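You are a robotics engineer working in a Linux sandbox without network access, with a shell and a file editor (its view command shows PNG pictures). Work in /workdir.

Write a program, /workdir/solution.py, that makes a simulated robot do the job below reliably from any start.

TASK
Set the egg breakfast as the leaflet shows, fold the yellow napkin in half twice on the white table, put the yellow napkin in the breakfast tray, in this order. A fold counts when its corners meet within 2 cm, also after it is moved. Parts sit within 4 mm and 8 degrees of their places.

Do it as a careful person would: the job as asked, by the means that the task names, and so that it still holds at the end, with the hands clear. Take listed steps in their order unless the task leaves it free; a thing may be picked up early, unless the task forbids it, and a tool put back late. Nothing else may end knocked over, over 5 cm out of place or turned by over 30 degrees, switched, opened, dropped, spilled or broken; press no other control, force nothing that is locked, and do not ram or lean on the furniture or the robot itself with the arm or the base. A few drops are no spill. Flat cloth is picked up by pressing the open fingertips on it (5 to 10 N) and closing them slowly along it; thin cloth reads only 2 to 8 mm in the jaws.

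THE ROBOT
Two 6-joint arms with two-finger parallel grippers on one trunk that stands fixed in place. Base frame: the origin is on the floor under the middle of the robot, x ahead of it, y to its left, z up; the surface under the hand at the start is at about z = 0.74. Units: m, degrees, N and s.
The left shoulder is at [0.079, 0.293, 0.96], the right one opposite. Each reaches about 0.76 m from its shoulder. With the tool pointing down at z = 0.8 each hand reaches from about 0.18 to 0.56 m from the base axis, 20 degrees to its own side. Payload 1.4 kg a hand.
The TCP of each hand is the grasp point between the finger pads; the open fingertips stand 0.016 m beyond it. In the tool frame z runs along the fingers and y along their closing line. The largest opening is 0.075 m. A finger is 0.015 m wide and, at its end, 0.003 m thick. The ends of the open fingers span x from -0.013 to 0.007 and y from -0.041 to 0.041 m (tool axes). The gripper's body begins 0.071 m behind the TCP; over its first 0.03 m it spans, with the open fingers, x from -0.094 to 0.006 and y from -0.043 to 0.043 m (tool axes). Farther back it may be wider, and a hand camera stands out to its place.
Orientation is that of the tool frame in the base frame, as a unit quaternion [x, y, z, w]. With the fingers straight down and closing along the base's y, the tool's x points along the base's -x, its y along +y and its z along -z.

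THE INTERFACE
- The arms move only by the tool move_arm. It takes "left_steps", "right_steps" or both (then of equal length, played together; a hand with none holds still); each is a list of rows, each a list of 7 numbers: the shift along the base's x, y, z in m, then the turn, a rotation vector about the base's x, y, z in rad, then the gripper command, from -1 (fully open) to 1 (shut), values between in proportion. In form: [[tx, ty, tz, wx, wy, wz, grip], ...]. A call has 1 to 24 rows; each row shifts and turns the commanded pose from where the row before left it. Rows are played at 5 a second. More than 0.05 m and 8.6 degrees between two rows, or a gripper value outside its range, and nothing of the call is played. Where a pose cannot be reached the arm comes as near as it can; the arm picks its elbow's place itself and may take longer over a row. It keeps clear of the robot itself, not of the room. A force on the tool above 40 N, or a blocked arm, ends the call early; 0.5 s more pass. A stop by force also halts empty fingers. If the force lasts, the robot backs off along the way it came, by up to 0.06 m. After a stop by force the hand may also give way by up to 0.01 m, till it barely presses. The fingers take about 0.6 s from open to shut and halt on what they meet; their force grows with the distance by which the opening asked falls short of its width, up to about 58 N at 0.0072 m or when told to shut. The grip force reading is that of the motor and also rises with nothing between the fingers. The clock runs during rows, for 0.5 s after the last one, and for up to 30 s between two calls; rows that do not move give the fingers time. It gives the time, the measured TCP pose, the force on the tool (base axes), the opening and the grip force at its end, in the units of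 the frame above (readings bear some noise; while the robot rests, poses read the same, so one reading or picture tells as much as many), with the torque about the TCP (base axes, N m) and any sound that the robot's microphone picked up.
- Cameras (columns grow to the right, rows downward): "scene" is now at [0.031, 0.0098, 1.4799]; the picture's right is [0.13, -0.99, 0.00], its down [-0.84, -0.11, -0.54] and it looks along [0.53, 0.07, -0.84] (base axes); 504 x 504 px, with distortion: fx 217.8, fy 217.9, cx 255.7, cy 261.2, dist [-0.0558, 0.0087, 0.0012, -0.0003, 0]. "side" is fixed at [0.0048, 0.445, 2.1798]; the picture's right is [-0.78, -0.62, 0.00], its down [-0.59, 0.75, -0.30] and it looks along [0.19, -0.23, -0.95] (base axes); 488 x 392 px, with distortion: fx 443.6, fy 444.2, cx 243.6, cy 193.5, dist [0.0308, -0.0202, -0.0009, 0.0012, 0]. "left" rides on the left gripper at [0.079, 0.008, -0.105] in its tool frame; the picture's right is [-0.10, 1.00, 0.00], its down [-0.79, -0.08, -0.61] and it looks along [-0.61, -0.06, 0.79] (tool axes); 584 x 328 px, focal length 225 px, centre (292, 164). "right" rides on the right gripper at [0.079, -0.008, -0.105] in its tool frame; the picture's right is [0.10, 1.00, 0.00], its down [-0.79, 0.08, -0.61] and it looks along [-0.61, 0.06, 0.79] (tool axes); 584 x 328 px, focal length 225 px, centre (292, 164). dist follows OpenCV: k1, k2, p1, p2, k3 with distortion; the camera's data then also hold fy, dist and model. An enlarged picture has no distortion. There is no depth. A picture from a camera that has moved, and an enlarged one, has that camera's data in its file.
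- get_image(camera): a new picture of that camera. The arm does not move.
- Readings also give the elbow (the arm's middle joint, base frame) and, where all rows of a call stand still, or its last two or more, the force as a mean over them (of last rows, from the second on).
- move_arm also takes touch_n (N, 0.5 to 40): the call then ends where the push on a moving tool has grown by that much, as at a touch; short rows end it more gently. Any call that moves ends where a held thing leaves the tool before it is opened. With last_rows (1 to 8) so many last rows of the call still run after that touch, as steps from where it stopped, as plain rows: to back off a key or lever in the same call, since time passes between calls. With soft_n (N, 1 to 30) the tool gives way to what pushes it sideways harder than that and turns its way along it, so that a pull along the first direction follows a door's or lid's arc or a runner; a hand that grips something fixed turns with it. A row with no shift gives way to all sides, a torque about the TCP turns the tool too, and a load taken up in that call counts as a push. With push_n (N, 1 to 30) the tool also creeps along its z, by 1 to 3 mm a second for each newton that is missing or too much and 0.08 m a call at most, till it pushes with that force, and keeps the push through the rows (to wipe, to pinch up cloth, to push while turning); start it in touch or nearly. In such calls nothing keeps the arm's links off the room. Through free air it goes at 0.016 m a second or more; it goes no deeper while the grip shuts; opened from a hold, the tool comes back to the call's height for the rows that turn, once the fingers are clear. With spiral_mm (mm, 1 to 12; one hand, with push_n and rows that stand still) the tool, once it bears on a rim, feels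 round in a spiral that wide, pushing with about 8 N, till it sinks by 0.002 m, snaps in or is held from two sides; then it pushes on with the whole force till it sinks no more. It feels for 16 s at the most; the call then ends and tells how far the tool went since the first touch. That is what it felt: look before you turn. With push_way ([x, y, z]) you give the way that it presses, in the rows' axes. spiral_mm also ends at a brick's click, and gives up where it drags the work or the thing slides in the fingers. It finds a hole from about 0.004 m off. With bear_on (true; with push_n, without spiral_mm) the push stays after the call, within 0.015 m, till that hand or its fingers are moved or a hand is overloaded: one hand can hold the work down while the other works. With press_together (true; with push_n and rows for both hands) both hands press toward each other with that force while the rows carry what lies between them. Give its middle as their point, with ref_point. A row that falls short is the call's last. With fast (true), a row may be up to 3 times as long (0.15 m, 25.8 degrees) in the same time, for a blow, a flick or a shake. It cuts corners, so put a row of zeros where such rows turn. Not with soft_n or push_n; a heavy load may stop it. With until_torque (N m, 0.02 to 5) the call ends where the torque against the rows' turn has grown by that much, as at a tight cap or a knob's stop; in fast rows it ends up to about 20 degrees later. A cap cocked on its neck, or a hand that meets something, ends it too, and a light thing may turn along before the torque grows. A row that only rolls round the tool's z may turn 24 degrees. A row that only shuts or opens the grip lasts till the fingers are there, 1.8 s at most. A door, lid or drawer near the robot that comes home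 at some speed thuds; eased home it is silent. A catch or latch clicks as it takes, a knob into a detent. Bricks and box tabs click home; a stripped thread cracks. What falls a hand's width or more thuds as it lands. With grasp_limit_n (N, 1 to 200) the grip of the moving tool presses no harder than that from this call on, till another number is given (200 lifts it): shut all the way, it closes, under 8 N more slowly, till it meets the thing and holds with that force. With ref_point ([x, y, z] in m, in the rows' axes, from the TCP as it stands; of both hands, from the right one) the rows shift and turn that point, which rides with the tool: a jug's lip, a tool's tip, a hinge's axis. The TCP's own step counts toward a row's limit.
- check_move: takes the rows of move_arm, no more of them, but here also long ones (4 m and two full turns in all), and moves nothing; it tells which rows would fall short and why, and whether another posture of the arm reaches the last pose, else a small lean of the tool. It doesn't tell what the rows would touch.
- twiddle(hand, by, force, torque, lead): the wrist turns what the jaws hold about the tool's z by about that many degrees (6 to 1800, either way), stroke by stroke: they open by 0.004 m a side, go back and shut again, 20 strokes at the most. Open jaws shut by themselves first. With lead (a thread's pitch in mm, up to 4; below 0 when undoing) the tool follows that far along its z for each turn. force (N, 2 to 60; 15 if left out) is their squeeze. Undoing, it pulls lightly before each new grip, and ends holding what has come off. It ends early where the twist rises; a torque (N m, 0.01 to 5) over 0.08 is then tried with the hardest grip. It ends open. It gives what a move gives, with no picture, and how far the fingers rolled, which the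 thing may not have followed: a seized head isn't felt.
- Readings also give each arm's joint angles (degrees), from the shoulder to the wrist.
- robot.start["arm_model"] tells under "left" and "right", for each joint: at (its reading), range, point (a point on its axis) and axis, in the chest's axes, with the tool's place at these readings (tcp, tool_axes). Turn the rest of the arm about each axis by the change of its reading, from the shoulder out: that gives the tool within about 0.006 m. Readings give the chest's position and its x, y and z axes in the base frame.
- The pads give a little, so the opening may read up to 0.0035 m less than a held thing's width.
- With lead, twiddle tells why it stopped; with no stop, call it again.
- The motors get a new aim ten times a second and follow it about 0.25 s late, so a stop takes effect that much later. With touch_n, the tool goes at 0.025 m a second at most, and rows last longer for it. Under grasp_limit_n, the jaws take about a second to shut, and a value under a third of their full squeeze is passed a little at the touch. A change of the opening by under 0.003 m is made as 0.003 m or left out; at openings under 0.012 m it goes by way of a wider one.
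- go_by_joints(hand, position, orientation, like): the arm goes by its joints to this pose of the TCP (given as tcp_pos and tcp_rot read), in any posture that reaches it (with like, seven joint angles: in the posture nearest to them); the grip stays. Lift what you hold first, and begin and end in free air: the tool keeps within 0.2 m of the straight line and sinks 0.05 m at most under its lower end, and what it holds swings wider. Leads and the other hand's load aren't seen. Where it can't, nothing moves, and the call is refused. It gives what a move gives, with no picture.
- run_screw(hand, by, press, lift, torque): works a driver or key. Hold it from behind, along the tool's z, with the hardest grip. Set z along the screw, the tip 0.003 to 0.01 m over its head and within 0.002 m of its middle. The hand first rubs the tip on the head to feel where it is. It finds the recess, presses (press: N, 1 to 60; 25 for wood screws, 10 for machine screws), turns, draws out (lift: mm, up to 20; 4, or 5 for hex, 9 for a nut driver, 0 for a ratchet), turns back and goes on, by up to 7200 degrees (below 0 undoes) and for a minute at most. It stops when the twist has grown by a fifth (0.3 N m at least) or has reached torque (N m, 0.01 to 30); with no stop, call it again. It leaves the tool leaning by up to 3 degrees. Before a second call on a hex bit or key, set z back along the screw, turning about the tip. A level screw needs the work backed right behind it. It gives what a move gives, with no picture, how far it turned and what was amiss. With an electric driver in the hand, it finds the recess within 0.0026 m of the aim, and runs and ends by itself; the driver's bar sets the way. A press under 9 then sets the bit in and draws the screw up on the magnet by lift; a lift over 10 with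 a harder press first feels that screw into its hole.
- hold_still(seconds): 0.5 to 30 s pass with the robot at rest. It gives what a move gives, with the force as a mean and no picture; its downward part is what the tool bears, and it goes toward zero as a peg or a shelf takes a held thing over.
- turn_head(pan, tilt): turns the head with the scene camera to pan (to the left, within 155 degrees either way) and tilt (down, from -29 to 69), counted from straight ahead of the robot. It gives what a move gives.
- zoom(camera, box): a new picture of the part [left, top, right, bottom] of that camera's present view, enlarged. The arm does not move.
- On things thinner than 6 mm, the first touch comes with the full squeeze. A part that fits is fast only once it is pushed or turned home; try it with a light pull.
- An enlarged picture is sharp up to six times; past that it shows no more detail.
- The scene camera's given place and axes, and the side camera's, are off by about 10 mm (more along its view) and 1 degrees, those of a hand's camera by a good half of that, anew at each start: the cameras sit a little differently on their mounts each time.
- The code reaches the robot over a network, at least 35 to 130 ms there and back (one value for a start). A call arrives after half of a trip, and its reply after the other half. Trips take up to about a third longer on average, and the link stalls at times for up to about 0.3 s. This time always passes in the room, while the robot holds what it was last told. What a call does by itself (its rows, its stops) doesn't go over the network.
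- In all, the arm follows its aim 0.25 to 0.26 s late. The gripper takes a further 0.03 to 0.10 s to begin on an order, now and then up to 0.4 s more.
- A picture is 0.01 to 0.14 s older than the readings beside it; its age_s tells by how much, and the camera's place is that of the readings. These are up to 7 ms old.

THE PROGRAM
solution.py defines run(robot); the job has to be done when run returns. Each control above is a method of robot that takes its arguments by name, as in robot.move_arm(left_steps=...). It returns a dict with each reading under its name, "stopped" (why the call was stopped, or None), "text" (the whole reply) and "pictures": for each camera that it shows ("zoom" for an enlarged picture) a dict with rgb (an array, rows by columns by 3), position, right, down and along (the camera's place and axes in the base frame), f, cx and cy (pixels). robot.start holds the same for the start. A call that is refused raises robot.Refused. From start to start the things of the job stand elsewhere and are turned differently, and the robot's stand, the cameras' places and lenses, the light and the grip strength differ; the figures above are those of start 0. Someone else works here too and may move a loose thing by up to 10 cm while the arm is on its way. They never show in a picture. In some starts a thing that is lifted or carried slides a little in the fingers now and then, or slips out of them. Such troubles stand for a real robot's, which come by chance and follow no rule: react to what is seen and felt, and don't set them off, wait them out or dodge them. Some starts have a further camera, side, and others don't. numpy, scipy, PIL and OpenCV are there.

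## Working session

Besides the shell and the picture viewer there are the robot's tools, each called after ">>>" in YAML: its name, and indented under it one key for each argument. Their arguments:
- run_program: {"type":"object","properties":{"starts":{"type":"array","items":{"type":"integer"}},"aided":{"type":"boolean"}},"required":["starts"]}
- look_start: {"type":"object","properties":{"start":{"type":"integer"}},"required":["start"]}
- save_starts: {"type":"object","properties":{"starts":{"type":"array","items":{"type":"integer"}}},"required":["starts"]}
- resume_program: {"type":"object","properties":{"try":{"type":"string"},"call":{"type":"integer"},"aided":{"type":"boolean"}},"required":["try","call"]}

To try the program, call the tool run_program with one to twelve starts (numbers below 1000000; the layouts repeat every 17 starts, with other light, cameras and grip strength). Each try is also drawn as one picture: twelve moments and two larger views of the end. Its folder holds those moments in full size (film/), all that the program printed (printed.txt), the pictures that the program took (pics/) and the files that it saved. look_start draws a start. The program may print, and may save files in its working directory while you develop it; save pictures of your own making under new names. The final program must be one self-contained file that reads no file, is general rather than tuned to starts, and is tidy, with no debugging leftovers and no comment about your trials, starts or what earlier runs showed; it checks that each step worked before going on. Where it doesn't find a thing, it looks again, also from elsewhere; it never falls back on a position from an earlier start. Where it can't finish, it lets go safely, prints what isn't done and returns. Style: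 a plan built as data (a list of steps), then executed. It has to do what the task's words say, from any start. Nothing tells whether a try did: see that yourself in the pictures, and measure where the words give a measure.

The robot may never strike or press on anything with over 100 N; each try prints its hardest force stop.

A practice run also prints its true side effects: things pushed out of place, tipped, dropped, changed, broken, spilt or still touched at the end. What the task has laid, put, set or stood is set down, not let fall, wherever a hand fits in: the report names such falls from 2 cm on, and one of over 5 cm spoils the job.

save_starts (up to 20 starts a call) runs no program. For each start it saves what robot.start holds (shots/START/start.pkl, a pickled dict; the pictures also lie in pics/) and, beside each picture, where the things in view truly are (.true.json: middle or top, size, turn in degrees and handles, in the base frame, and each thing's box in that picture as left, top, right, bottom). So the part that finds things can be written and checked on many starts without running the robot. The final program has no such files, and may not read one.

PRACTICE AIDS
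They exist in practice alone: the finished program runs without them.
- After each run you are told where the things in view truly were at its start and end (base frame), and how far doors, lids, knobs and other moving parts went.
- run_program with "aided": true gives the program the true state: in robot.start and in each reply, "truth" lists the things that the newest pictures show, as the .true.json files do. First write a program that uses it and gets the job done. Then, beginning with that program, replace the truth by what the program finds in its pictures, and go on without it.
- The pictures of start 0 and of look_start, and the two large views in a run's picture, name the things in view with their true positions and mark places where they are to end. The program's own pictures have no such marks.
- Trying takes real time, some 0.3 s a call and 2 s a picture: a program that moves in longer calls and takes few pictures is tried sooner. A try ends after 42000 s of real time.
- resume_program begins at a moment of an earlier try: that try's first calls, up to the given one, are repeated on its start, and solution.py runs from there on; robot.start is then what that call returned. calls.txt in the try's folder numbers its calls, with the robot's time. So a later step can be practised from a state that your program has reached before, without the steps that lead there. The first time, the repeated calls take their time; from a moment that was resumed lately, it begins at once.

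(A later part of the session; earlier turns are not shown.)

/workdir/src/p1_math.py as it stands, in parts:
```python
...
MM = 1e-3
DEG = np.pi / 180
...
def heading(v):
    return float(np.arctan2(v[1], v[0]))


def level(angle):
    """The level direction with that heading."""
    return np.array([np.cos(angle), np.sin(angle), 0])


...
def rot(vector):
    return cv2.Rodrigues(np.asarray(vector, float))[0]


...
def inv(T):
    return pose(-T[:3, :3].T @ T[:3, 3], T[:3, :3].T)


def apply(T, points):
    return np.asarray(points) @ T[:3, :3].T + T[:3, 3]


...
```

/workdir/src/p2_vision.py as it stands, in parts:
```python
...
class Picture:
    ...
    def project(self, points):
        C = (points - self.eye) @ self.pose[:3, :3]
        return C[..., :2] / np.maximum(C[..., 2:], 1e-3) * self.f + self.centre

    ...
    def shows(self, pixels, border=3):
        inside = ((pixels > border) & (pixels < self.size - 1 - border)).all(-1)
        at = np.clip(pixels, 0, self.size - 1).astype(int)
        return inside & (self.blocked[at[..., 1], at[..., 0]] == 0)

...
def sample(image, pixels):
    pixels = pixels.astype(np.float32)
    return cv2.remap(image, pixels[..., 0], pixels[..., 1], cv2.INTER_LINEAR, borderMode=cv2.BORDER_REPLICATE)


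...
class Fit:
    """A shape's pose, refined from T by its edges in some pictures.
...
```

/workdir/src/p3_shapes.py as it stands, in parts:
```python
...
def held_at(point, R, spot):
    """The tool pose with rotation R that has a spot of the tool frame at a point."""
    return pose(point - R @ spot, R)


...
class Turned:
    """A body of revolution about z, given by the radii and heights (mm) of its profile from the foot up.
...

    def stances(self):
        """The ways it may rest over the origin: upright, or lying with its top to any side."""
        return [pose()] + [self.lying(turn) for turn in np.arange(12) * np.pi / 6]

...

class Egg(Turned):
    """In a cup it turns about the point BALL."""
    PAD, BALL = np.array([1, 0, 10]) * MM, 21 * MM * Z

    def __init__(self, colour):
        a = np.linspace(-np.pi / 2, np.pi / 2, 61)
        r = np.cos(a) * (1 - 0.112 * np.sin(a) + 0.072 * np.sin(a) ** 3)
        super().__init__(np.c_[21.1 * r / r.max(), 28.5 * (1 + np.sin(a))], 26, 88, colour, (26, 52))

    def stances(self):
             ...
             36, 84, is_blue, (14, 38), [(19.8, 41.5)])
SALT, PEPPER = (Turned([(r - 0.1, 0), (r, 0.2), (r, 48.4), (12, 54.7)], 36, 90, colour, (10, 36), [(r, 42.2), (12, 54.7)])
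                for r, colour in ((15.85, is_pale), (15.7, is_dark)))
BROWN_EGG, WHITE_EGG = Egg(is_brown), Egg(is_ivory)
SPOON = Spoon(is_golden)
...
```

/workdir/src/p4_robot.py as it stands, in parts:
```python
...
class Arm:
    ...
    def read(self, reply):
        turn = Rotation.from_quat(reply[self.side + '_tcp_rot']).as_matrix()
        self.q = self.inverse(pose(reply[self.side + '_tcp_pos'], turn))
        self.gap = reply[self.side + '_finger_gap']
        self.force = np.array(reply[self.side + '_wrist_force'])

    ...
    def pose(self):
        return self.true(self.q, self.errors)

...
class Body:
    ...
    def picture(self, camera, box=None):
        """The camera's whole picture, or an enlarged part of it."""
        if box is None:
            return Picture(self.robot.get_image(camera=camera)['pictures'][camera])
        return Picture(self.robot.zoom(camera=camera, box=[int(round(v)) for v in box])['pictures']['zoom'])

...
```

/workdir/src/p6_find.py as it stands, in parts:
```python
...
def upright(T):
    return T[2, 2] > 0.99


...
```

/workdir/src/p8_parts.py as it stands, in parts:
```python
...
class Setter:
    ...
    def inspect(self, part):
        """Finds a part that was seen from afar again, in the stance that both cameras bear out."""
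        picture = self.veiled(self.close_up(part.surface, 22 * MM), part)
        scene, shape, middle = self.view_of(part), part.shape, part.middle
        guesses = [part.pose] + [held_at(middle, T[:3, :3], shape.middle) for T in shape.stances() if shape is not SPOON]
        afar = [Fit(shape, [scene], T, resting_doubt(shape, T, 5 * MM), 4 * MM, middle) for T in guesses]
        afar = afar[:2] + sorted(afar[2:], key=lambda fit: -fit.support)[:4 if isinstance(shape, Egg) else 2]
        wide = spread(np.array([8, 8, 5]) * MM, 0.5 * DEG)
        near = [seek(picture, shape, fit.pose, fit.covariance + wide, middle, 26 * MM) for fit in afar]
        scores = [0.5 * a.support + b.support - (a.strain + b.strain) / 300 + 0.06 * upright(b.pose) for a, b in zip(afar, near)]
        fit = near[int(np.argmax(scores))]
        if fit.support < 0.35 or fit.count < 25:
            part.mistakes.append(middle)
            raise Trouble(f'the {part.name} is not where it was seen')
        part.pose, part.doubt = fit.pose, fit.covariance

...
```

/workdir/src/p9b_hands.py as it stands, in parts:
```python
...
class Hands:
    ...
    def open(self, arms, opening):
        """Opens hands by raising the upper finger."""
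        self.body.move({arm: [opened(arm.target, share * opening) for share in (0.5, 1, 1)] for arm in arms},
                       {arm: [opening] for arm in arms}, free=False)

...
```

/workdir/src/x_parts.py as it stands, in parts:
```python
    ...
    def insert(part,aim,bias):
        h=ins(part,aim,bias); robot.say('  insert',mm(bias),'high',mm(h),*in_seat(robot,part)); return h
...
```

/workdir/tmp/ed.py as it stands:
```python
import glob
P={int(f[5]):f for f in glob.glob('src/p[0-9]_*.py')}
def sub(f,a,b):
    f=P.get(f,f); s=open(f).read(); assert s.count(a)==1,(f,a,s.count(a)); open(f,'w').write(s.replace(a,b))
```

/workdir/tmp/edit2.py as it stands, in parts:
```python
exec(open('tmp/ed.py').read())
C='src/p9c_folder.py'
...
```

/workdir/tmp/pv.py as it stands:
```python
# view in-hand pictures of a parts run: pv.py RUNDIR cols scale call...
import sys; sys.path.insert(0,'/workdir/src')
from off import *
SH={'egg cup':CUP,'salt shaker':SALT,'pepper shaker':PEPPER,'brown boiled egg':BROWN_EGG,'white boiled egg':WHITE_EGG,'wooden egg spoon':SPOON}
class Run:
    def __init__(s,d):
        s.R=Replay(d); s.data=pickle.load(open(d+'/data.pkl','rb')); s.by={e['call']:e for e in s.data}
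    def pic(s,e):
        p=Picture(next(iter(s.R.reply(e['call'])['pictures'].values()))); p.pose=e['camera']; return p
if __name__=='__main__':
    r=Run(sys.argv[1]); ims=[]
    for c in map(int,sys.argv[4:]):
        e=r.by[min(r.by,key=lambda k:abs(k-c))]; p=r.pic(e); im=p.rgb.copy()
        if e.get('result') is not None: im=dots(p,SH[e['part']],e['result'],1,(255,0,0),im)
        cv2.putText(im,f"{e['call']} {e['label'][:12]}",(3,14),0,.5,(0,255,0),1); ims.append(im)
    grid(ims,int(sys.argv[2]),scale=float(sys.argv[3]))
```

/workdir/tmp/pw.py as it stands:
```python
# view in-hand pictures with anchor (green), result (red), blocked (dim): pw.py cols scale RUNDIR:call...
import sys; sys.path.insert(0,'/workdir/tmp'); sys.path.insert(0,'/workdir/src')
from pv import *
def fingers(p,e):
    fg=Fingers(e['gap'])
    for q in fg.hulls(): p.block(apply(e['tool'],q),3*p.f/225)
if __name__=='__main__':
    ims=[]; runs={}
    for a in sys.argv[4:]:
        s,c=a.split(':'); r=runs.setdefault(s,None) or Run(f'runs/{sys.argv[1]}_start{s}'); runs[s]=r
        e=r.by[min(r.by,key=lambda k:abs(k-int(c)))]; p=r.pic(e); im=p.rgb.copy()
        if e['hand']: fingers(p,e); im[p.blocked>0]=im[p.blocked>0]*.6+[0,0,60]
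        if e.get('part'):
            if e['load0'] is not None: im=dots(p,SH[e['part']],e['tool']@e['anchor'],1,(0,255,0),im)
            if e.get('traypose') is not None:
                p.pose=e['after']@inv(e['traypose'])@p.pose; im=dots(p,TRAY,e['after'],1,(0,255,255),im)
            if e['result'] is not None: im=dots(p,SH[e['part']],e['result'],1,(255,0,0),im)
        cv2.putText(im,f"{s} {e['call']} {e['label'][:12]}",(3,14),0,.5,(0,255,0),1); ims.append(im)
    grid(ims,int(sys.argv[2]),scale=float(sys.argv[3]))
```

```bash
cd /workdir; cat > tmp/ed1.py <<'P'
exec(open('tmp/ed.py').read())
sub(3, '''class Egg(Turned):
''', '''class Shaker(Turned):
    """Its outline is much the same either way up, so its metal cap has to tell."""

    def __init__(self, radius, colour):
        super().__init__([(radius - 0.1, 0), (radius, 0.2), (radius, 48.4), (12, 54.7)], 36, 90, colour, (10, 36),
                         [(radius, 42.2), (12, 54.7)])

    def stances(self):
        return super().stances() + [self.reversed(pose())]

    def likeness(self, picture, T):
        """How much more the cap's end differs from the body in a picture than the foot's end does."""
        around = self.radius * np.array([level(heading(apply(inv(T), picture.eye)) + a) for a in np.linspace(-0.7, 0.7, 7)])
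        pixels = picture.project(apply(T, around + np.array([4, 7, 10, 20, 27, 34, 44.5, 47, 49.5])[:, None, None] * MM * Z))
        foot, body, cap = np.where(picture.shows(pixels), sample(picture.channels, pixels)[..., 0], np.nan).reshape(3, 3, -1)
        contrasts = [np.abs(end[:, None] - body).ravel() for end in (cap, foot)]
        contrasts = [contrast[np.isfinite(contrast)] for contrast in contrasts]
        if min(map(len, contrasts)) < 15:
            return 0.0
        cap, foot = (contrast.mean() + 0.05 for contrast in contrasts)
        return 0.3 * (cap - foot) / (cap + foot)


class Egg(Turned):
''')
sub(3, '''    def stances(self):
        """The ways it may rest over the origin''', '''    def reversed(self, T):
        """The pose with its ends exchanged."""
        return T @ held_at(self.middle, rot(np.pi * X), self.middle)

    def likeness(self, picture, T):
        """How far more than its outline bears out a pose in a picture."""
        return 0.0

    def stances(self):
        """The ways it may rest over the origin''')
sub(3, '''SALT, PEPPER = (Turned([(r - 0.1, 0), (r, 0.2), (r, 48.4), (12, 54.7)], 36, 90, colour, (10, 36), [(r, 42.2), (12, 54.7)])
                for r, colour in ((15.85, is_pale), (15.7, is_dark)))
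''', '''SALT, PEPPER = Shaker(15.85, is_pale), Shaker(15.7, is_dark)
''')
P
python3 tmp/ed1.py; sed -n 1,60p src/off.py; cat > tmp/cap.py <<'P'
import sys,glob,pickle,os; sys.path.insert(0,'tmp'); sys.path.insert(0,'src')
from pv import *
from pw import fingers
for d in ['runs/024_start51','runs/027_start108','runs/036_start263','runs/036_start259','runs/036_start264','runs/036_start255','runs/036_start270']:
    if not os.path.exists(d): continue
    r=Run(d)
    for e in r.data:
        if e['label'].startswith(('inspect','follow')) and 'shaker' in e['label'] and e.get('result') is not None:
            p=r.pic(e); fingers(p,e); sh=SH[e['part']]; T=e['result']; t=e['truth'][e['part']][0]
            print(d[5:],e['call'],e['label'][:14],'true',t['tilt'],t['yaw'],'fit',round(np.arccos(T[2,2])/DEG),round(heading(T[:3,2])/DEG),'like %.2f rev %.2f'%(sh.likeness(p,T),sh.likeness(p,sh.reversed(T))))
P
python3 tmp/cap.py
```

```text
# offline helpers
import glob, json, pickle, sys, time
exec(''.join(open(f).read() for f in sorted(glob.glob('/workdir/src/p[0-9]*.py'))))
np.set_printoptions(precision=2,suppress=True,linewidth=220,legacy='1.25')
def loadd(f):
    d=json.load(open(f.replace('.png','.json'))); d['rgb']=cv2.imread(f)[...,::-1].copy(); return d
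def load(f): return Picture(loadd(f))
def draw(p,P,col=(255,0,255),k=1,im=None):
    im=cv2.resize(p.rgb,None,fx=k,fy=k,interpolation=cv2.INTER_CUBIC) if im is None else im
    P=P[p.depth(P)>0.01]
    for u in (p.project(P)+.5)*k-.5:
        if 0<=u[0]<im.shape[1]-2 and 0<=u[1]<im.shape[0]-2: x,y=int(u[0]+.5),int(u[1]+.5); im[y:y+2,x:x+2]=col
    return im
def overlay(p,shape,T,col=(255,0,255),k=1,im=None):
    return draw(p,apply(T,np.vstack([e for e,_ in shape.edges(apply(inv(T),p.eye),p.f)])[:,:3]),col,k,im)
def grid(ims,cols,f='tmp/m.png',scale=1):
    h=max(i.shape[0] for i in ims); w=max(i.shape[1] for i in ims); rows=-(-len(ims)//cols)
    M=np.zeros((rows*h,cols*w,3),np.uint8)
    for k,i in enumerate(ims): M[k//cols*h:k//cols*h+i.shape[0],k%cols*w:k%cols*w+i.shape[1]]=i
    cv2.imwrite(f,cv2.resize(M,None,fx=scale,fy=scale,interpolation=cv2.INTER_AREA)[...,::-1])
class Replay:
    """Plays back a run's replies."""
    class Refused(Exception): pass
    class End(BaseException): pass
    def __init__(s,d,strict=False):
        s.d=d; s.log=pickle.load(open(d+'/log.pkl','rb')); s.k=0; s.strict=strict
        files=sorted(glob.glob(d+'/pics/*.png')); nums=sorted({int(f.split('/')[-1].split('_')[0]) for f in files})
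        ks=[k for k,l in enumerate(s.log) if l[2].get('pictures')]
        s.num=dict(zip(ks,nums)) if len(ks)==len(nums) else dict(zip(ks[::-1],nums[::-1])); s.start=s.reply(0)
    def reply(s,k):
        r=dict(s.log[k][2]); r['pictures']={c:dict(v,rgb=cv2.imread(f'{s.d}/pics/{s.num[k]:03d}_{c}.png')[...,::-1].copy()) for c,v in r.get('pictures',{}).items()}
        return r
    def __getattr__(s,name):
        def call(**k):
            s.k+=1
            if s.k>=len(s.log) or s.log[s.k][0]!=name: raise Replay.End(f'replay ends at {s.k}: {name}')
            return s.reply(s.k)
        return call
def mkpic(o):
    c=o['cam']; p=Picture(dict(rgb=o['rgb'],position=c[:3,3],right=c[:3,0],down=c[:3,1],along=c[:3,2],f=o['f'],cx=o['c'][0]+.5,cy=o['c'][1]+.5)); p.blocked=o['blocked']; return p
def dots(p,shape,T,k,col=(0,255,255),im=None):
    im=cv2.resize(p.rgb,None,fx=k,fy=k,interpolation=cv2.INTER_CUBIC) if im is None else im
    P=apply(T,np.vstack([e for e,_ in shape.edges(apply(inv(T),p.eye),p.f)])[:,:3]); u=p.project(P); u=u[p.shows(u)&(p.depth(P)>.01)]
    for x,y in ((u+.5)*k-.5+.5).astype(int): im[y,x]=col
    return im
def measure(p,T,edges,det,width=1.5):
    """measured offsets along normals, for shape fitting"""
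    P=apply(T,edges[:,:3]); u=p.project(P); seen=p.shows(u)&(p.depth(P)>.02)
    E=Edges(p,T,edges,det,int(2.5*width+2))
    if not E.count: return None
    off=np.zeros(E.count)
    for _ in range(4):
        w=E.strength*np.exp(-.5*((E.offsets-off[:,None])/width)**2); tot=w.sum(1); off=w@E.offsets/(tot+1e-12)
    return seen,E.pixels+off[:,None]*E.normal,E.normal,E.share*tot/(tot+1)/(1+(off/width)**2)
def shapefit(views,model,th,sd,widths=(3,2,1.5,1.2,1.2),psd=(.02,.05)):
    """views: list of [pictures, T]; model(th,eye,ref)->list of (edges,detector) with a fixed count for given ref"""
    th=np.array(th,float); th0=th.copy(); sd=np.array(sd,float); n=len(th)
    for width in widths:
        N=np.diag(1/sd**2); g=(th0-th)/sd**2; keep=[]; ss=sw=0
        for v in views:
024_start51 208 inspect salt s true 0 -91.0 fit 2 -168 like 0.03 rev -0.04
024_start51 210 follow salt sh true 0 -91.0 fit 3 -177 like 0.03 rev -0.04
024_start51 212 follow salt sh true 0 -91.0 fit 4 -180 like 0.09 rev -0.08
024_start51 214 follow salt sh true 0 -91.0 fit 5 180 like 0.12 rev -0.11
024_start51 227 inspect salt s true 72 -70.0 fit 3 -11 like -0.07 rev 0.08
024_start51 231 inspect salt s true 72 -70.0 fit 2 40 like 0.04 rev -0.02
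024_start51 233 follow salt sh true 72 -70.0 fit 2 34 like -0.14 rev 0.17
024_start51 235 follow salt sh true 72 -70.0 fit 2 20 like -0.04 rev 0.05
024_start51 237 follow salt sh true 72 -70.0 fit 2 27 like -0.02 rev 0.04
024_start51 257 follow salt sh true 80 -57.0 fit 1 -57 like -0.00 rev 0.00
024_start51 266 inspect salt s true 80 -57.0 fit 2 131 like -0.00 rev 0.01
024_start51 270 inspect salt s true 80 -57.0 fit 4 126 like -0.00 rev 0.01
024_start51 272 follow salt sh true 80 -57.0 fit 4 138 like -0.05 rev 0.04
024_start51 274 follow salt sh true 80 -57.0 fit 3 139 like -0.13 rev 0.11
024_start51 276 follow salt sh true 80 -57.0 fit 4 142 like -0.09 rev 0.08
024_start51 288 inspect pepper true 0 -91.0 fit 3 163 like 0.21 rev -0.21
024_start51 290 follow pepper  true 0 -91.0 fit 3 -177 like 0.20 rev -0.19
024_start51 292 follow pepper  true 0 -91.0 fit 3 -174 like 0.18 rev -0.18
024_start51 294 follow pepper  true 0 -91.0 fit 3 -175 like 0.18 rev -0.18
024_start51 380 follow pepper  true 105 164.0 fit 4 68 like 0.06 rev -0.05
027_start108 123 inspect salt s true 0 -90.0 fit 0 133 like 0.08 rev -0.08
027_start108 125 follow salt sh true 0 -90.0 fit 1 161 like 0.12 rev -0.13
027_start108 127 follow salt sh true 0 -90.0 fit 1 170 like 0.10 rev -0.11
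027_start108 146 inspect pepper true 0 -90.0 fit 1 151 like 0.22 rev -0.23
027_start108 148 follow pepper  true 0 -90.0 fit 1 144 like 0.04 rev -0.03
027_start108 150 follow pepper  true 0 -90.0 fit 1 144 like 0.05 rev -0.05
027_start108 161 inspect pepper true 90 -8.0 fit 91 82 like 0.20 rev -0.20
027_start108 163 follow pepper  true 90 -8.0 fit 91 81 like 0.09 rev -0.09
027_start108 165 follow pepper  true 90 -8.0 fit 91 82 like 0.04 rev -0.04
027_start108 167 follow pepper  true 90 -8.0 fit 91 82 like 0.03 rev -0.04
027_start108 169 follow pepper  true 90 -8.0 fit 91 82 like 0.04 rev -0.05
027_start108 183 inspect pepper true 0 -172.0 fit 1 -133 like 0.21 rev -0.22
027_start108 185 follow pepper  true 0 -172.0 fit 1 -143 like 0.22 rev -0.23
027_start108 187 follow pepper  true 0 -172.0 fit 1 -141 like 0.17 rev -0.16
027_start108 189 follow pepper  true 0 -172.0 fit 1 -138 like 0.22 rev -0.22
027_start108 191 follow pepper  true 0 -172.0 fit 1 -144 like 0.22 rev -0.22
036_start263 67 inspect salt s true 0 -81.0 fit 1 168 like 0.02 rev -0.03
036_start263 69 follow salt sh true 0 -81.0 fit 1 -172 like 0.19 rev -0.19
036_start263 71 follow salt sh true 0 -81.0 fit 2 -164 like 0.17 rev -0.19
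036_start263 86 inspect salt s true 90 -20.0 fit 97 66 like -0.19 rev 0.19
036_start263 88 follow salt sh true 90 -20.0 fit 97 67 like -0.04 rev 0.05
036_start263 90 follow salt sh true 90 -20.0 fit 96 68 like -0.01 rev 0.02
036_start263 92 follow salt sh true 90 -20.0 fit 96 68 like -0.02 rev 0.02
036_start263 105 inspect salt s true 164 34.0 fit 86 -22 like 0.14 rev -0.17
036_start263 112 inspect salt s true 164 34.0 fit 100 2 like 0.15 rev -0.15
036_start263 119 inspect salt s true 164 34.0 fit 83 153 like -0.03 rev 0.01
036_start263 126 inspect salt s true 164 34.0 fit 1 170 like -0.03 rev 0.03
036_start263 130 follow salt sh true 164 34.0 fit 1 170 like 0.13 rev -0.13
036_start263 137 inspect salt s true 164 34.0 fit 86 -22 like 0.13 rev -0.16
036_start263 144 inspect salt s true 164 34.0 fit 1 -180 like 0.00 rev 0.00
036_start263 149 follow salt sh true 164 34.0 fit 1 -180 like -0.00 rev -0.02
036_start263 156 inspect salt s true 164 34.0 fit 100 2 like 0.15 rev -0.16
036_start263 160 inspect pepper true 0 -81.0 fit 1 171 like 0.20 rev -0.20
036_start263 162 follow pepper  true 0 -81.0 fit 1 180 like 0.18 rev -0.17
036_start263 164 follow pepper  true 0 -81.0 fit 1 -177 like 0.16 rev -0.16
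036_start259 127 inspect salt s true 0 -88.0 fit 1 161 like 0.07 rev -0.07
036_start259 129 follow salt sh true 0 -88.0 fit 1 153 like 0.13 rev -0.12
036_start259 131 follow salt sh true 0 -88.0 fit 1 162 like 0.19 rev -0.19
036_start259 148 inspect pepper true 0 -88.0 fit 1 151 like 0.22 rev -0.21
036_start259 150 follow pepper  true 0 -88.0 fit 1 162 like 0.19 rev -0.19
036_start259 152 follow pepper  true 0 -88.0 fit 2 164 like 0.19 rev -0.19
036_start264 72 inspect salt s true 0 -90.0 fit 0 149 like 0.03 rev -0.03
036_start264 76 follow salt sh true 0 -90.0 fit 1 153 like 0.04 rev -0.04
036_start264 78 follow salt sh true 0 -90.0 fit 1 168 like 0.14 rev -0.15
036_start264 80 follow salt sh true 0 -90.0 fit 1 176 like 0.12 rev -0.16
036_start264 99 inspect pepper true 0 -89.0 fit 1 141 like 0.22 rev -0.22
036_start264 101 follow pepper  true 0 -89.0 fit 1 151 like 0.19 rev -0.18
036_start264 103 follow pepper  true 0 -89.0 fit 2 156 like 0.17 rev -0.16
036_start255 63 inspect salt s true 0 -91.0 fit 0 147 like 0.07 rev -0.07
036_start255 65 follow salt sh true 0 -91.0 fit 0 151 like 0.09 rev -0.09
036_start255 67 follow salt sh true 0 -91.0 fit 1 162 like 0.11 rev -0.11
036_start255 83 inspect pepper true 0 -91.0 fit 1 159 like 0.22 rev -0.23
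036_start255 85 follow pepper  true 0 -91.0 fit 1 152 like 0.22 rev -0.22
036_start255 87 follow pepper  true 0 -91.0 fit 1 165 like 0.21 rev -0.21
```

```bash
cd /workdir; cat > tmp/ed1.py <<'P'
exec(open('tmp/ed.py').read())
sub(3, '''    def reversed(self, T):
        """The pose with its ends exchanged."""
        return T @ held_at(self.middle, rot(np.pi * X), self.middle)

    def likeness(self, picture, T):
        """How far more than its outline bears out a pose in a picture."""
        return 0.0

''', '')
sub(3, '''    def stances(self):
        return super().stances() + [self.reversed(pose())]

    def likeness(self, picture, T):
        """How much more the cap's end differs from the body in a picture than the foot's end does."""
''', '''    def reversed(self, T):
        """The pose with its ends exchanged."""
        return T @ held_at(self.middle, rot(np.pi * X), self.middle)

    def stances(self):
        return super().stances() + [self.reversed(pose())]

    def capped(self, picture, T):
        """How much more the cap's end differs from the body in a picture than the foot's end does, from -1 to 1."""
''')
sub(3,"return 0.3 * (cap - foot) / (cap + foot)","return (cap - foot) / (cap + foot)")
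sub(8, '''        if fit.support < 0.35 or fit.count < 25:
''', '''        if isinstance(shape, Shaker) and shape.capped(picture, fit.pose) < -0.3 * upright(fit.pose):
            fit = Fit(shape, [picture], shape.reversed(fit.pose), fit.covariance + wide / 9, 3 * MM, middle)
        if fit.support < 0.35 or fit.count < 25:
''')
P
python3 tmp/ed1.py; sed -n 150,267p src/p2*.py | grep -vE '^\s*$' | tail -75 | cut -c1-150
```

```text
        gradient = np.c_[picture.f * self.normal, inward] @ picture.pose[:3, :3].T / picture.depth(points)[:, None]
        J = np.c_[gradient, np.cross(points - pivot - x[:3], gradient)]
        return J.T @ (J * trust[:, None]), J.T @ (trust * miss), trust.sum()
class Fit:
    """A shape's pose, refined from T by its edges in some pictures.
    The covariance is that of a motion about the pivot.  The search starts from the motion x, `within` so many
    metres of the model's edges.  support is the share of the visible model edges that the pictures bear out.
    """
    def __init__(self, shape, pictures, T, covariance, within, pivot=None, x=np.zeros(6)):
        self.pivot = T[:3, 3] if pivot is None else pivot
        prior = np.linalg.inv(covariance)
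        self.information, self.support, self.count = np.zeros((6, 6)), 0.0, 0
        scales = [p.scale(T[:3, 3]) for p in pictures]
        width = within / 2
        while True:
            widths = [max(width * scale, 1.2) for scale in scales]
            now = nudge(x, self.pivot) @ T
            sets = [(Edges(p, now, edges, detector, int(2.5 * w + 2)), w) for p, w in zip(pictures, widths)
                    for edges, detector in shape.edges(apply(inv(now), p.eye), p.f)]
            sets = [(edges, w) for edges, w in sets if edges.count]
            if not sets:
                break
            start, pivot_now = x.copy(), self.pivot + x[:3]
            for _ in range(5):
                pulls = [(edges.pull(x - start, pivot_now, w), 1 / w ** 2) for edges, w in sets]
                self.information = sum(p[0] * weight for p, weight in pulls)
                drive = sum(p[1] * weight for p, weight in pulls)
                x = x + np.linalg.solve(self.information + prior, drive - prior @ x)
            self.count = sum(edges.share.sum() for edges, _ in sets)
            self.support = sum(p[2] for p, _ in pulls) / self.count
            if max(widths) <= 1.2:
                break
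            width /= 2
        self.x, self.pose = x, nudge(x, self.pivot) @ T
        self.covariance = np.linalg.inv(self.information + prior)
        self.strain = float(x @ prior @ x)
def match(picture, shape, T, shifts, grain, sides=1):
    """How far a picture bears out a shape's outline at T, for each of some shifts that lie a grain apart.
    The outline is divided into `sides` by its direction, and the weakest of them count most.
    """
    right, down = picture.slopes(0.55 * grain * picture.scale(T[:3, 3]))
    score, seen, whole = np.zeros((len(shifts), sides)), np.zeros((len(shifts), sides)), np.full(sides, 1e-9)
    for edges, detector in shape.edges(apply(inv(T), picture.eye), picture.f):
        edges = edges[::1 + len(edges) // 48]
        if len(edges):
            points = apply(T, edges[:, :3])
            step = picture.project(points + edges[:, 3:] @ T[:3, :3].T) - picture.project(points)
            side = (np.arctan2(step[:, 1], step[:, 0]) / (2 * np.pi) * sides % sides).astype(int) % sides
            weight = np.linalg.norm(step, axis=1)[:, None] * np.eye(sides)[side]
            cos, sin = unit(step).T[..., None].astype(np.float32)
            pixels = picture.project(points + shifts[:, None])
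            dx, dy, shown = sample(right, pixels), sample(down, pixels), picture.shows(pixels)
            across, along = detector(cos * dy - sin * dx), any_edge(cos * dx + sin * dy)
            score += (shown * across / (across + 6 * along + 0.5)) @ weight
            seen, whole = seen + shown @ weight, whole + weight.sum(0)
    shares = np.sqrt(whole) / np.sqrt(whole).sum()
    return 1 / (1 / (score / np.maximum(seen, (0.6 if sides == 1 else 0.9) * whole) + 0.1) @ shares) - 0.1
def seek(picture, shape, T, doubt, pivot, reach, ways=(X, Y), turns=np.zeros((1, 3)), lead=np.zeros(6)):
    """Fits a shape from the best of some poses round T: moved by the lead, turned about the pivot, and shifted by up to the reach."""
    grain = max(reach / 8, 1.5 / picture.scale(pivot))
    steps = np.arange(-int(reach / grain), int(reach / grain) + 1)[:, None] * grain
    shifts, starts, scores = lattice(*(steps * way for way in ways)), [], []
    for turn in turns:
        motions = np.c_[shifts, np.tile(turn, (len(shifts), 1))] + lead
        strain = (motions @ np.linalg.inv(doubt) * motions).sum(1)
        scores.append(match(picture, shape, nudge(np.r_[0, 0, 0, turn] + lead, pivot) @ T, shifts, grain) - strain / 300)
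        starts.append(motions)
    return Fit(shape, [picture], T, doubt, 2 * grain, pivot, np.vstack(starts)[np.argmax(scores)])
def likelier(fitted, usual, unusual):
    """The fit for the usual case, unless it is poor and the fit for the unusual one is clearly better."""
    fit = fitted(usual)
    if fit.support > 0.78:
        return fit
    other = fitted(unusual)
    return other if other.support > fit.support + 0.1 else fit
```

```bash
cd /workdir; for s in 255 257 258 259 261 263 264 265 266 268 269 271; do echo "== $s"; awk '/== wooden/{f=1} f' runs/036_start$s/log.txt | grep -E "insert|judge wood|sight" | tail -4 | cut -c1-170 | sed 's/, /,/g'; done
```

```text
== 255
[167 t=278 r=1008]   sight [0.77,0.85] T0.60 err[-0.6,0.8,-0.0] tilt 21/21 off[-0.8,2.8,15.5] 21d held[2.1,0.1,12.3] true[-0.2,2.0,15.5]
[168 t=282 r=1020]   insert 0.0 high 1.1 [0.2,-1.0,3.5] 21 1
[175 t=294 r=1056]   judge wooden 0.3 [0.7,0.6,0.8,-1.0,0.2,0.7] [1.0,0.1,0.5] 0 1
[176 t=294 r=1059]   judge wooden 0.47 [1.7,0.9,0.2,0.2,-0.2,0.3] [1.0,0.1,0.5] 0 1
== 257
[175 t=267 r=1007]   sight [0.6,0.66] T0.57 err[-1.1,-0.6,0.9] tilt 21/20 off[0.2,-0.1,15.4] 21d held[0.4,-0.2,10.8] true[1.3,0.5,14.5]
[176 t=271 r=1028]   insert 0.0 high 2.1 [0.2,-0.4,2.5] 21 0
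[183 t=282 r=1058]   judge wooden 0.33 [0.5,-0.3,1.4,1.8,-0.4,0.2] [0.2,-0.4,1.5] 0 0
[184 t=282 r=1060]   judge wooden 0.15 [0.5,0.4,0.1,0.4,0.2,0.2] [0.2,-0.4,1.5] 0 0
== 258
[175 t=267 r=937]   sight [0.76,0.83] T0.57 err[-2.2,0.6,-0.5] tilt 21/21 off[-0.8,3.4,18.0] 21d held[0.7,0.4,12.9] true[1.4,2.8,18.5]
[176 t=271 r=952]   insert 0.0 high 1.0 [2.8,-1.4,2.5] 21 -1
[184 t=285 r=991]   judge wooden 0.37 [1.2,-0.4,1.0,0.2,-0.1,0.0] [2.8,-1.4,0.5] 0 0
[185 t=285 r=993]   judge wooden 0.65 [2.6,-0.0,0.4,0.7,-0.1,0.0] [2.8,-1.4,0.5] 0 0
== 259
[291 t=505 r=1732]   sight [0.78,0.83] T0.56 err[-1.1,0.3,0.3] tilt 20/21 off[-0.8,0.6,14.8] 20d held[0.2,0.2,14.3] true[0.2,0.3,14.5]
[292 t=509 r=1748]   insert 0.0 high 1.2 [3.3,-0.6,2.5] 21 0
[300 t=522 r=1789]   judge wooden 0.67 [2.5,0.5,0.9,-0.6,-0.4,-0.1] [3.2,0.4,0.5] 0 0
[301 t=522 r=1791]   judge wooden 0.88 [3.5,0.7,0.4,-0.5,-0.1,-0.1] [3.2,0.4,0.5] 0 0
== 261
[180 t=303 r=1044]   sight [0.8] T0.62 err[1.1,-0.6,2.3] tilt 28/28 off[1.1,3.6,17.8] 28d held[-0.4,0.3,11.1] true[0.0,4.2,15.5]
[181 t=307 r=1058]   insert 2.5 high 3.0 [0.0,0.2,2.5] 28 0
[188 t=320 r=1101]   judge wooden 0.6 [1.1,1.2,1.9,3.6,-0.1,-0.5] [0.0,1.2,0.5] 0 0
[189 t=320 r=1104]   judge wooden 0.59 [1.5,1.6,0.9,0.6,0.3,-0.2] [0.0,1.2,0.5] 0 0
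== 263
[313 t=622 r=2032]   sight [0.73,0.86] T0.66 err[-0.2,0.8,-0.8] tilt 21/22 off[-1.9,4.1,17.7] 21d held[2.3,0.1,13.9] true[-1.7,3.3,18.5]
[314 t=625 r=2053]   insert 0.0 high 1.0 [0.6,-1.6,3.5] 22 1
[322 t=640 r=2103]   judge wooden 0.37 [-0.6,-0.0,1.6,-0.8,0.3,0.2] [-0.5,-0.6,0.5] 0 0
[323 t=640 r=2105]   judge wooden 0.21 [0.2,0.9,0.2,-0.3,-0.1,-0.3] [-0.5,-0.6,0.5] 0 0
== 264
[273 t=444 r=1463]   sight [0.68,0.74] T0.62 err[-0.2,0.9,-0.4] tilt 27/27 off[0.1,0.1,12.1] 27d held[-1.6,0.1,18.4] true[0.3,-0.7,12.5]
[274 t=449 r=1484]   insert 0.0 high 1.2 [1.3,-1.7,4.5] 28 -1
[282 t=461 r=1526]   judge wooden 0.49 [1.0,0.8,1.6,1.2,-0.1,-0.2] [1.2,0.3,0.5] 0 -1
[283 t=461 r=1529]   judge wooden 0.5 [1.3,1.4,0.8,0.2,0.1,0.1] [1.2,0.3,0.5] 0 -1
== 265
[169 t=262 r=883]   sight [0.65,0.67] T0.58 err[1.1,0.4,1.1] tilt 27/27 off[-0.5,1.7,14.6] 27d held[0.5,-0.2,11.8] true[-1.6,1.3,13.5]
[170 t=266 r=900]   insert 0.0 high 1.6 [-0.5,-0.6,2.5] 28 0
[177 t=277 r=933]   judge wooden 0.41 [1.2,0.6,0.9,3.7,0.3,0.0] [-0.5,0.4,0.5] 0 0
[178 t=277 r=935]   judge wooden 0.26 [0.6,0.8,0.4,0.7,0.3,0.2] [-0.5,0.4,0.5] 0 0
== 266
[172 t=288 r=1005]   sight [0.84] T0.57 err[-1.4,0.0,-0.2] tilt 21/21 off[-1.9,2.2,15.3] 21d held[1.0,0.2,12.6] true[-0.6,2.2,15.5]
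[173 t=291 r=1021]   insert 0.0 high 0.2 [1.4,-0.8,2.5] 21 0
[181 t=306 r=1059]   judge wooden 0.42 [0.1,1.1,1.4,-1.5,0.1,0.4] [0.4,0.2,0.5] 0 0
[182 t=306 r=1062]   judge wooden 0.45 [0.9,1.5,0.4,-2.0,-0.0,0.0] [0.4,0.2,0.5] 0 0
== 268
[179 t=315 r=1099]   sight [0.78] T0.60 err[0.7,-1.2,0.1] tilt 21/20 off[-0.4,2.0,15.6] 21d held[0.3,0.1,11.1] true[-1.1,3.3,15.5]
[180 t=319 r=1115]   insert 0.0 high 1.7 [-2.3,-0.7,2.5] 21 0
[188 t=334 r=1155]   judge wooden 0.57 [-1.3,-1.1,1.7,5.0,0.5,0.1] [-2.3,-0.7,0.5] 0 0
[189 t=334 r=1157]   judge wooden 0.55 [-1.6,-1.5,0.3,3.3,-0.1,0.5] [-2.3,-0.7,0.5] 0 0
== 269
[177 t=300 r=1033]   sight [0.76,0.82] T0.63 err[0.7,-0.9,0.7] tilt 21/21 off[0.5,1.4,15.2] 21d held[0.5,0.2,11.1] true[-0.2,2.3,14.5]
[178 t=303 r=1048]   insert 0.0 high 1.2 [-2.2,0.3,2.5] 21 0
[186 t=318 r=1088]   judge wooden 0.56 [-1.7,0.4,2.2,5.3,1.1,-0.1] [-2.2,1.3,0.5] 0 0
[187 t=318 r=1090]   judge wooden 0.39 [-1.9,-0.5,0.3,2.5,0.2,0.5] [-2.2,1.3,0.5] 0 0
== 271
[183 t=303 r=1090]   sight [0.73,0.77] T0.62 err[-0.3,0.5,1.0] tilt 21/20 off[-1.1,1.7,14.5] 21d held[3.2,0.2,11.2] true[-0.8,1.2,13.5]
[184 t=307 r=1105]   insert 0.0 high 2.4 [-1.7,-0.8,2.5] 21 -1
[191 t=317 r=1135]   judge wooden 0.28 [-0.8,-0.2,1.6,2.2,-0.3,-0.6] [-1.7,-0.8,0.5] 0 -1
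[192 t=317 r=1137]   judge wooden 0.22 [-0.4,0.8,0.1,0.5,0.5,-0.4] [-1.7,-0.8,0.5] 0 -1
```

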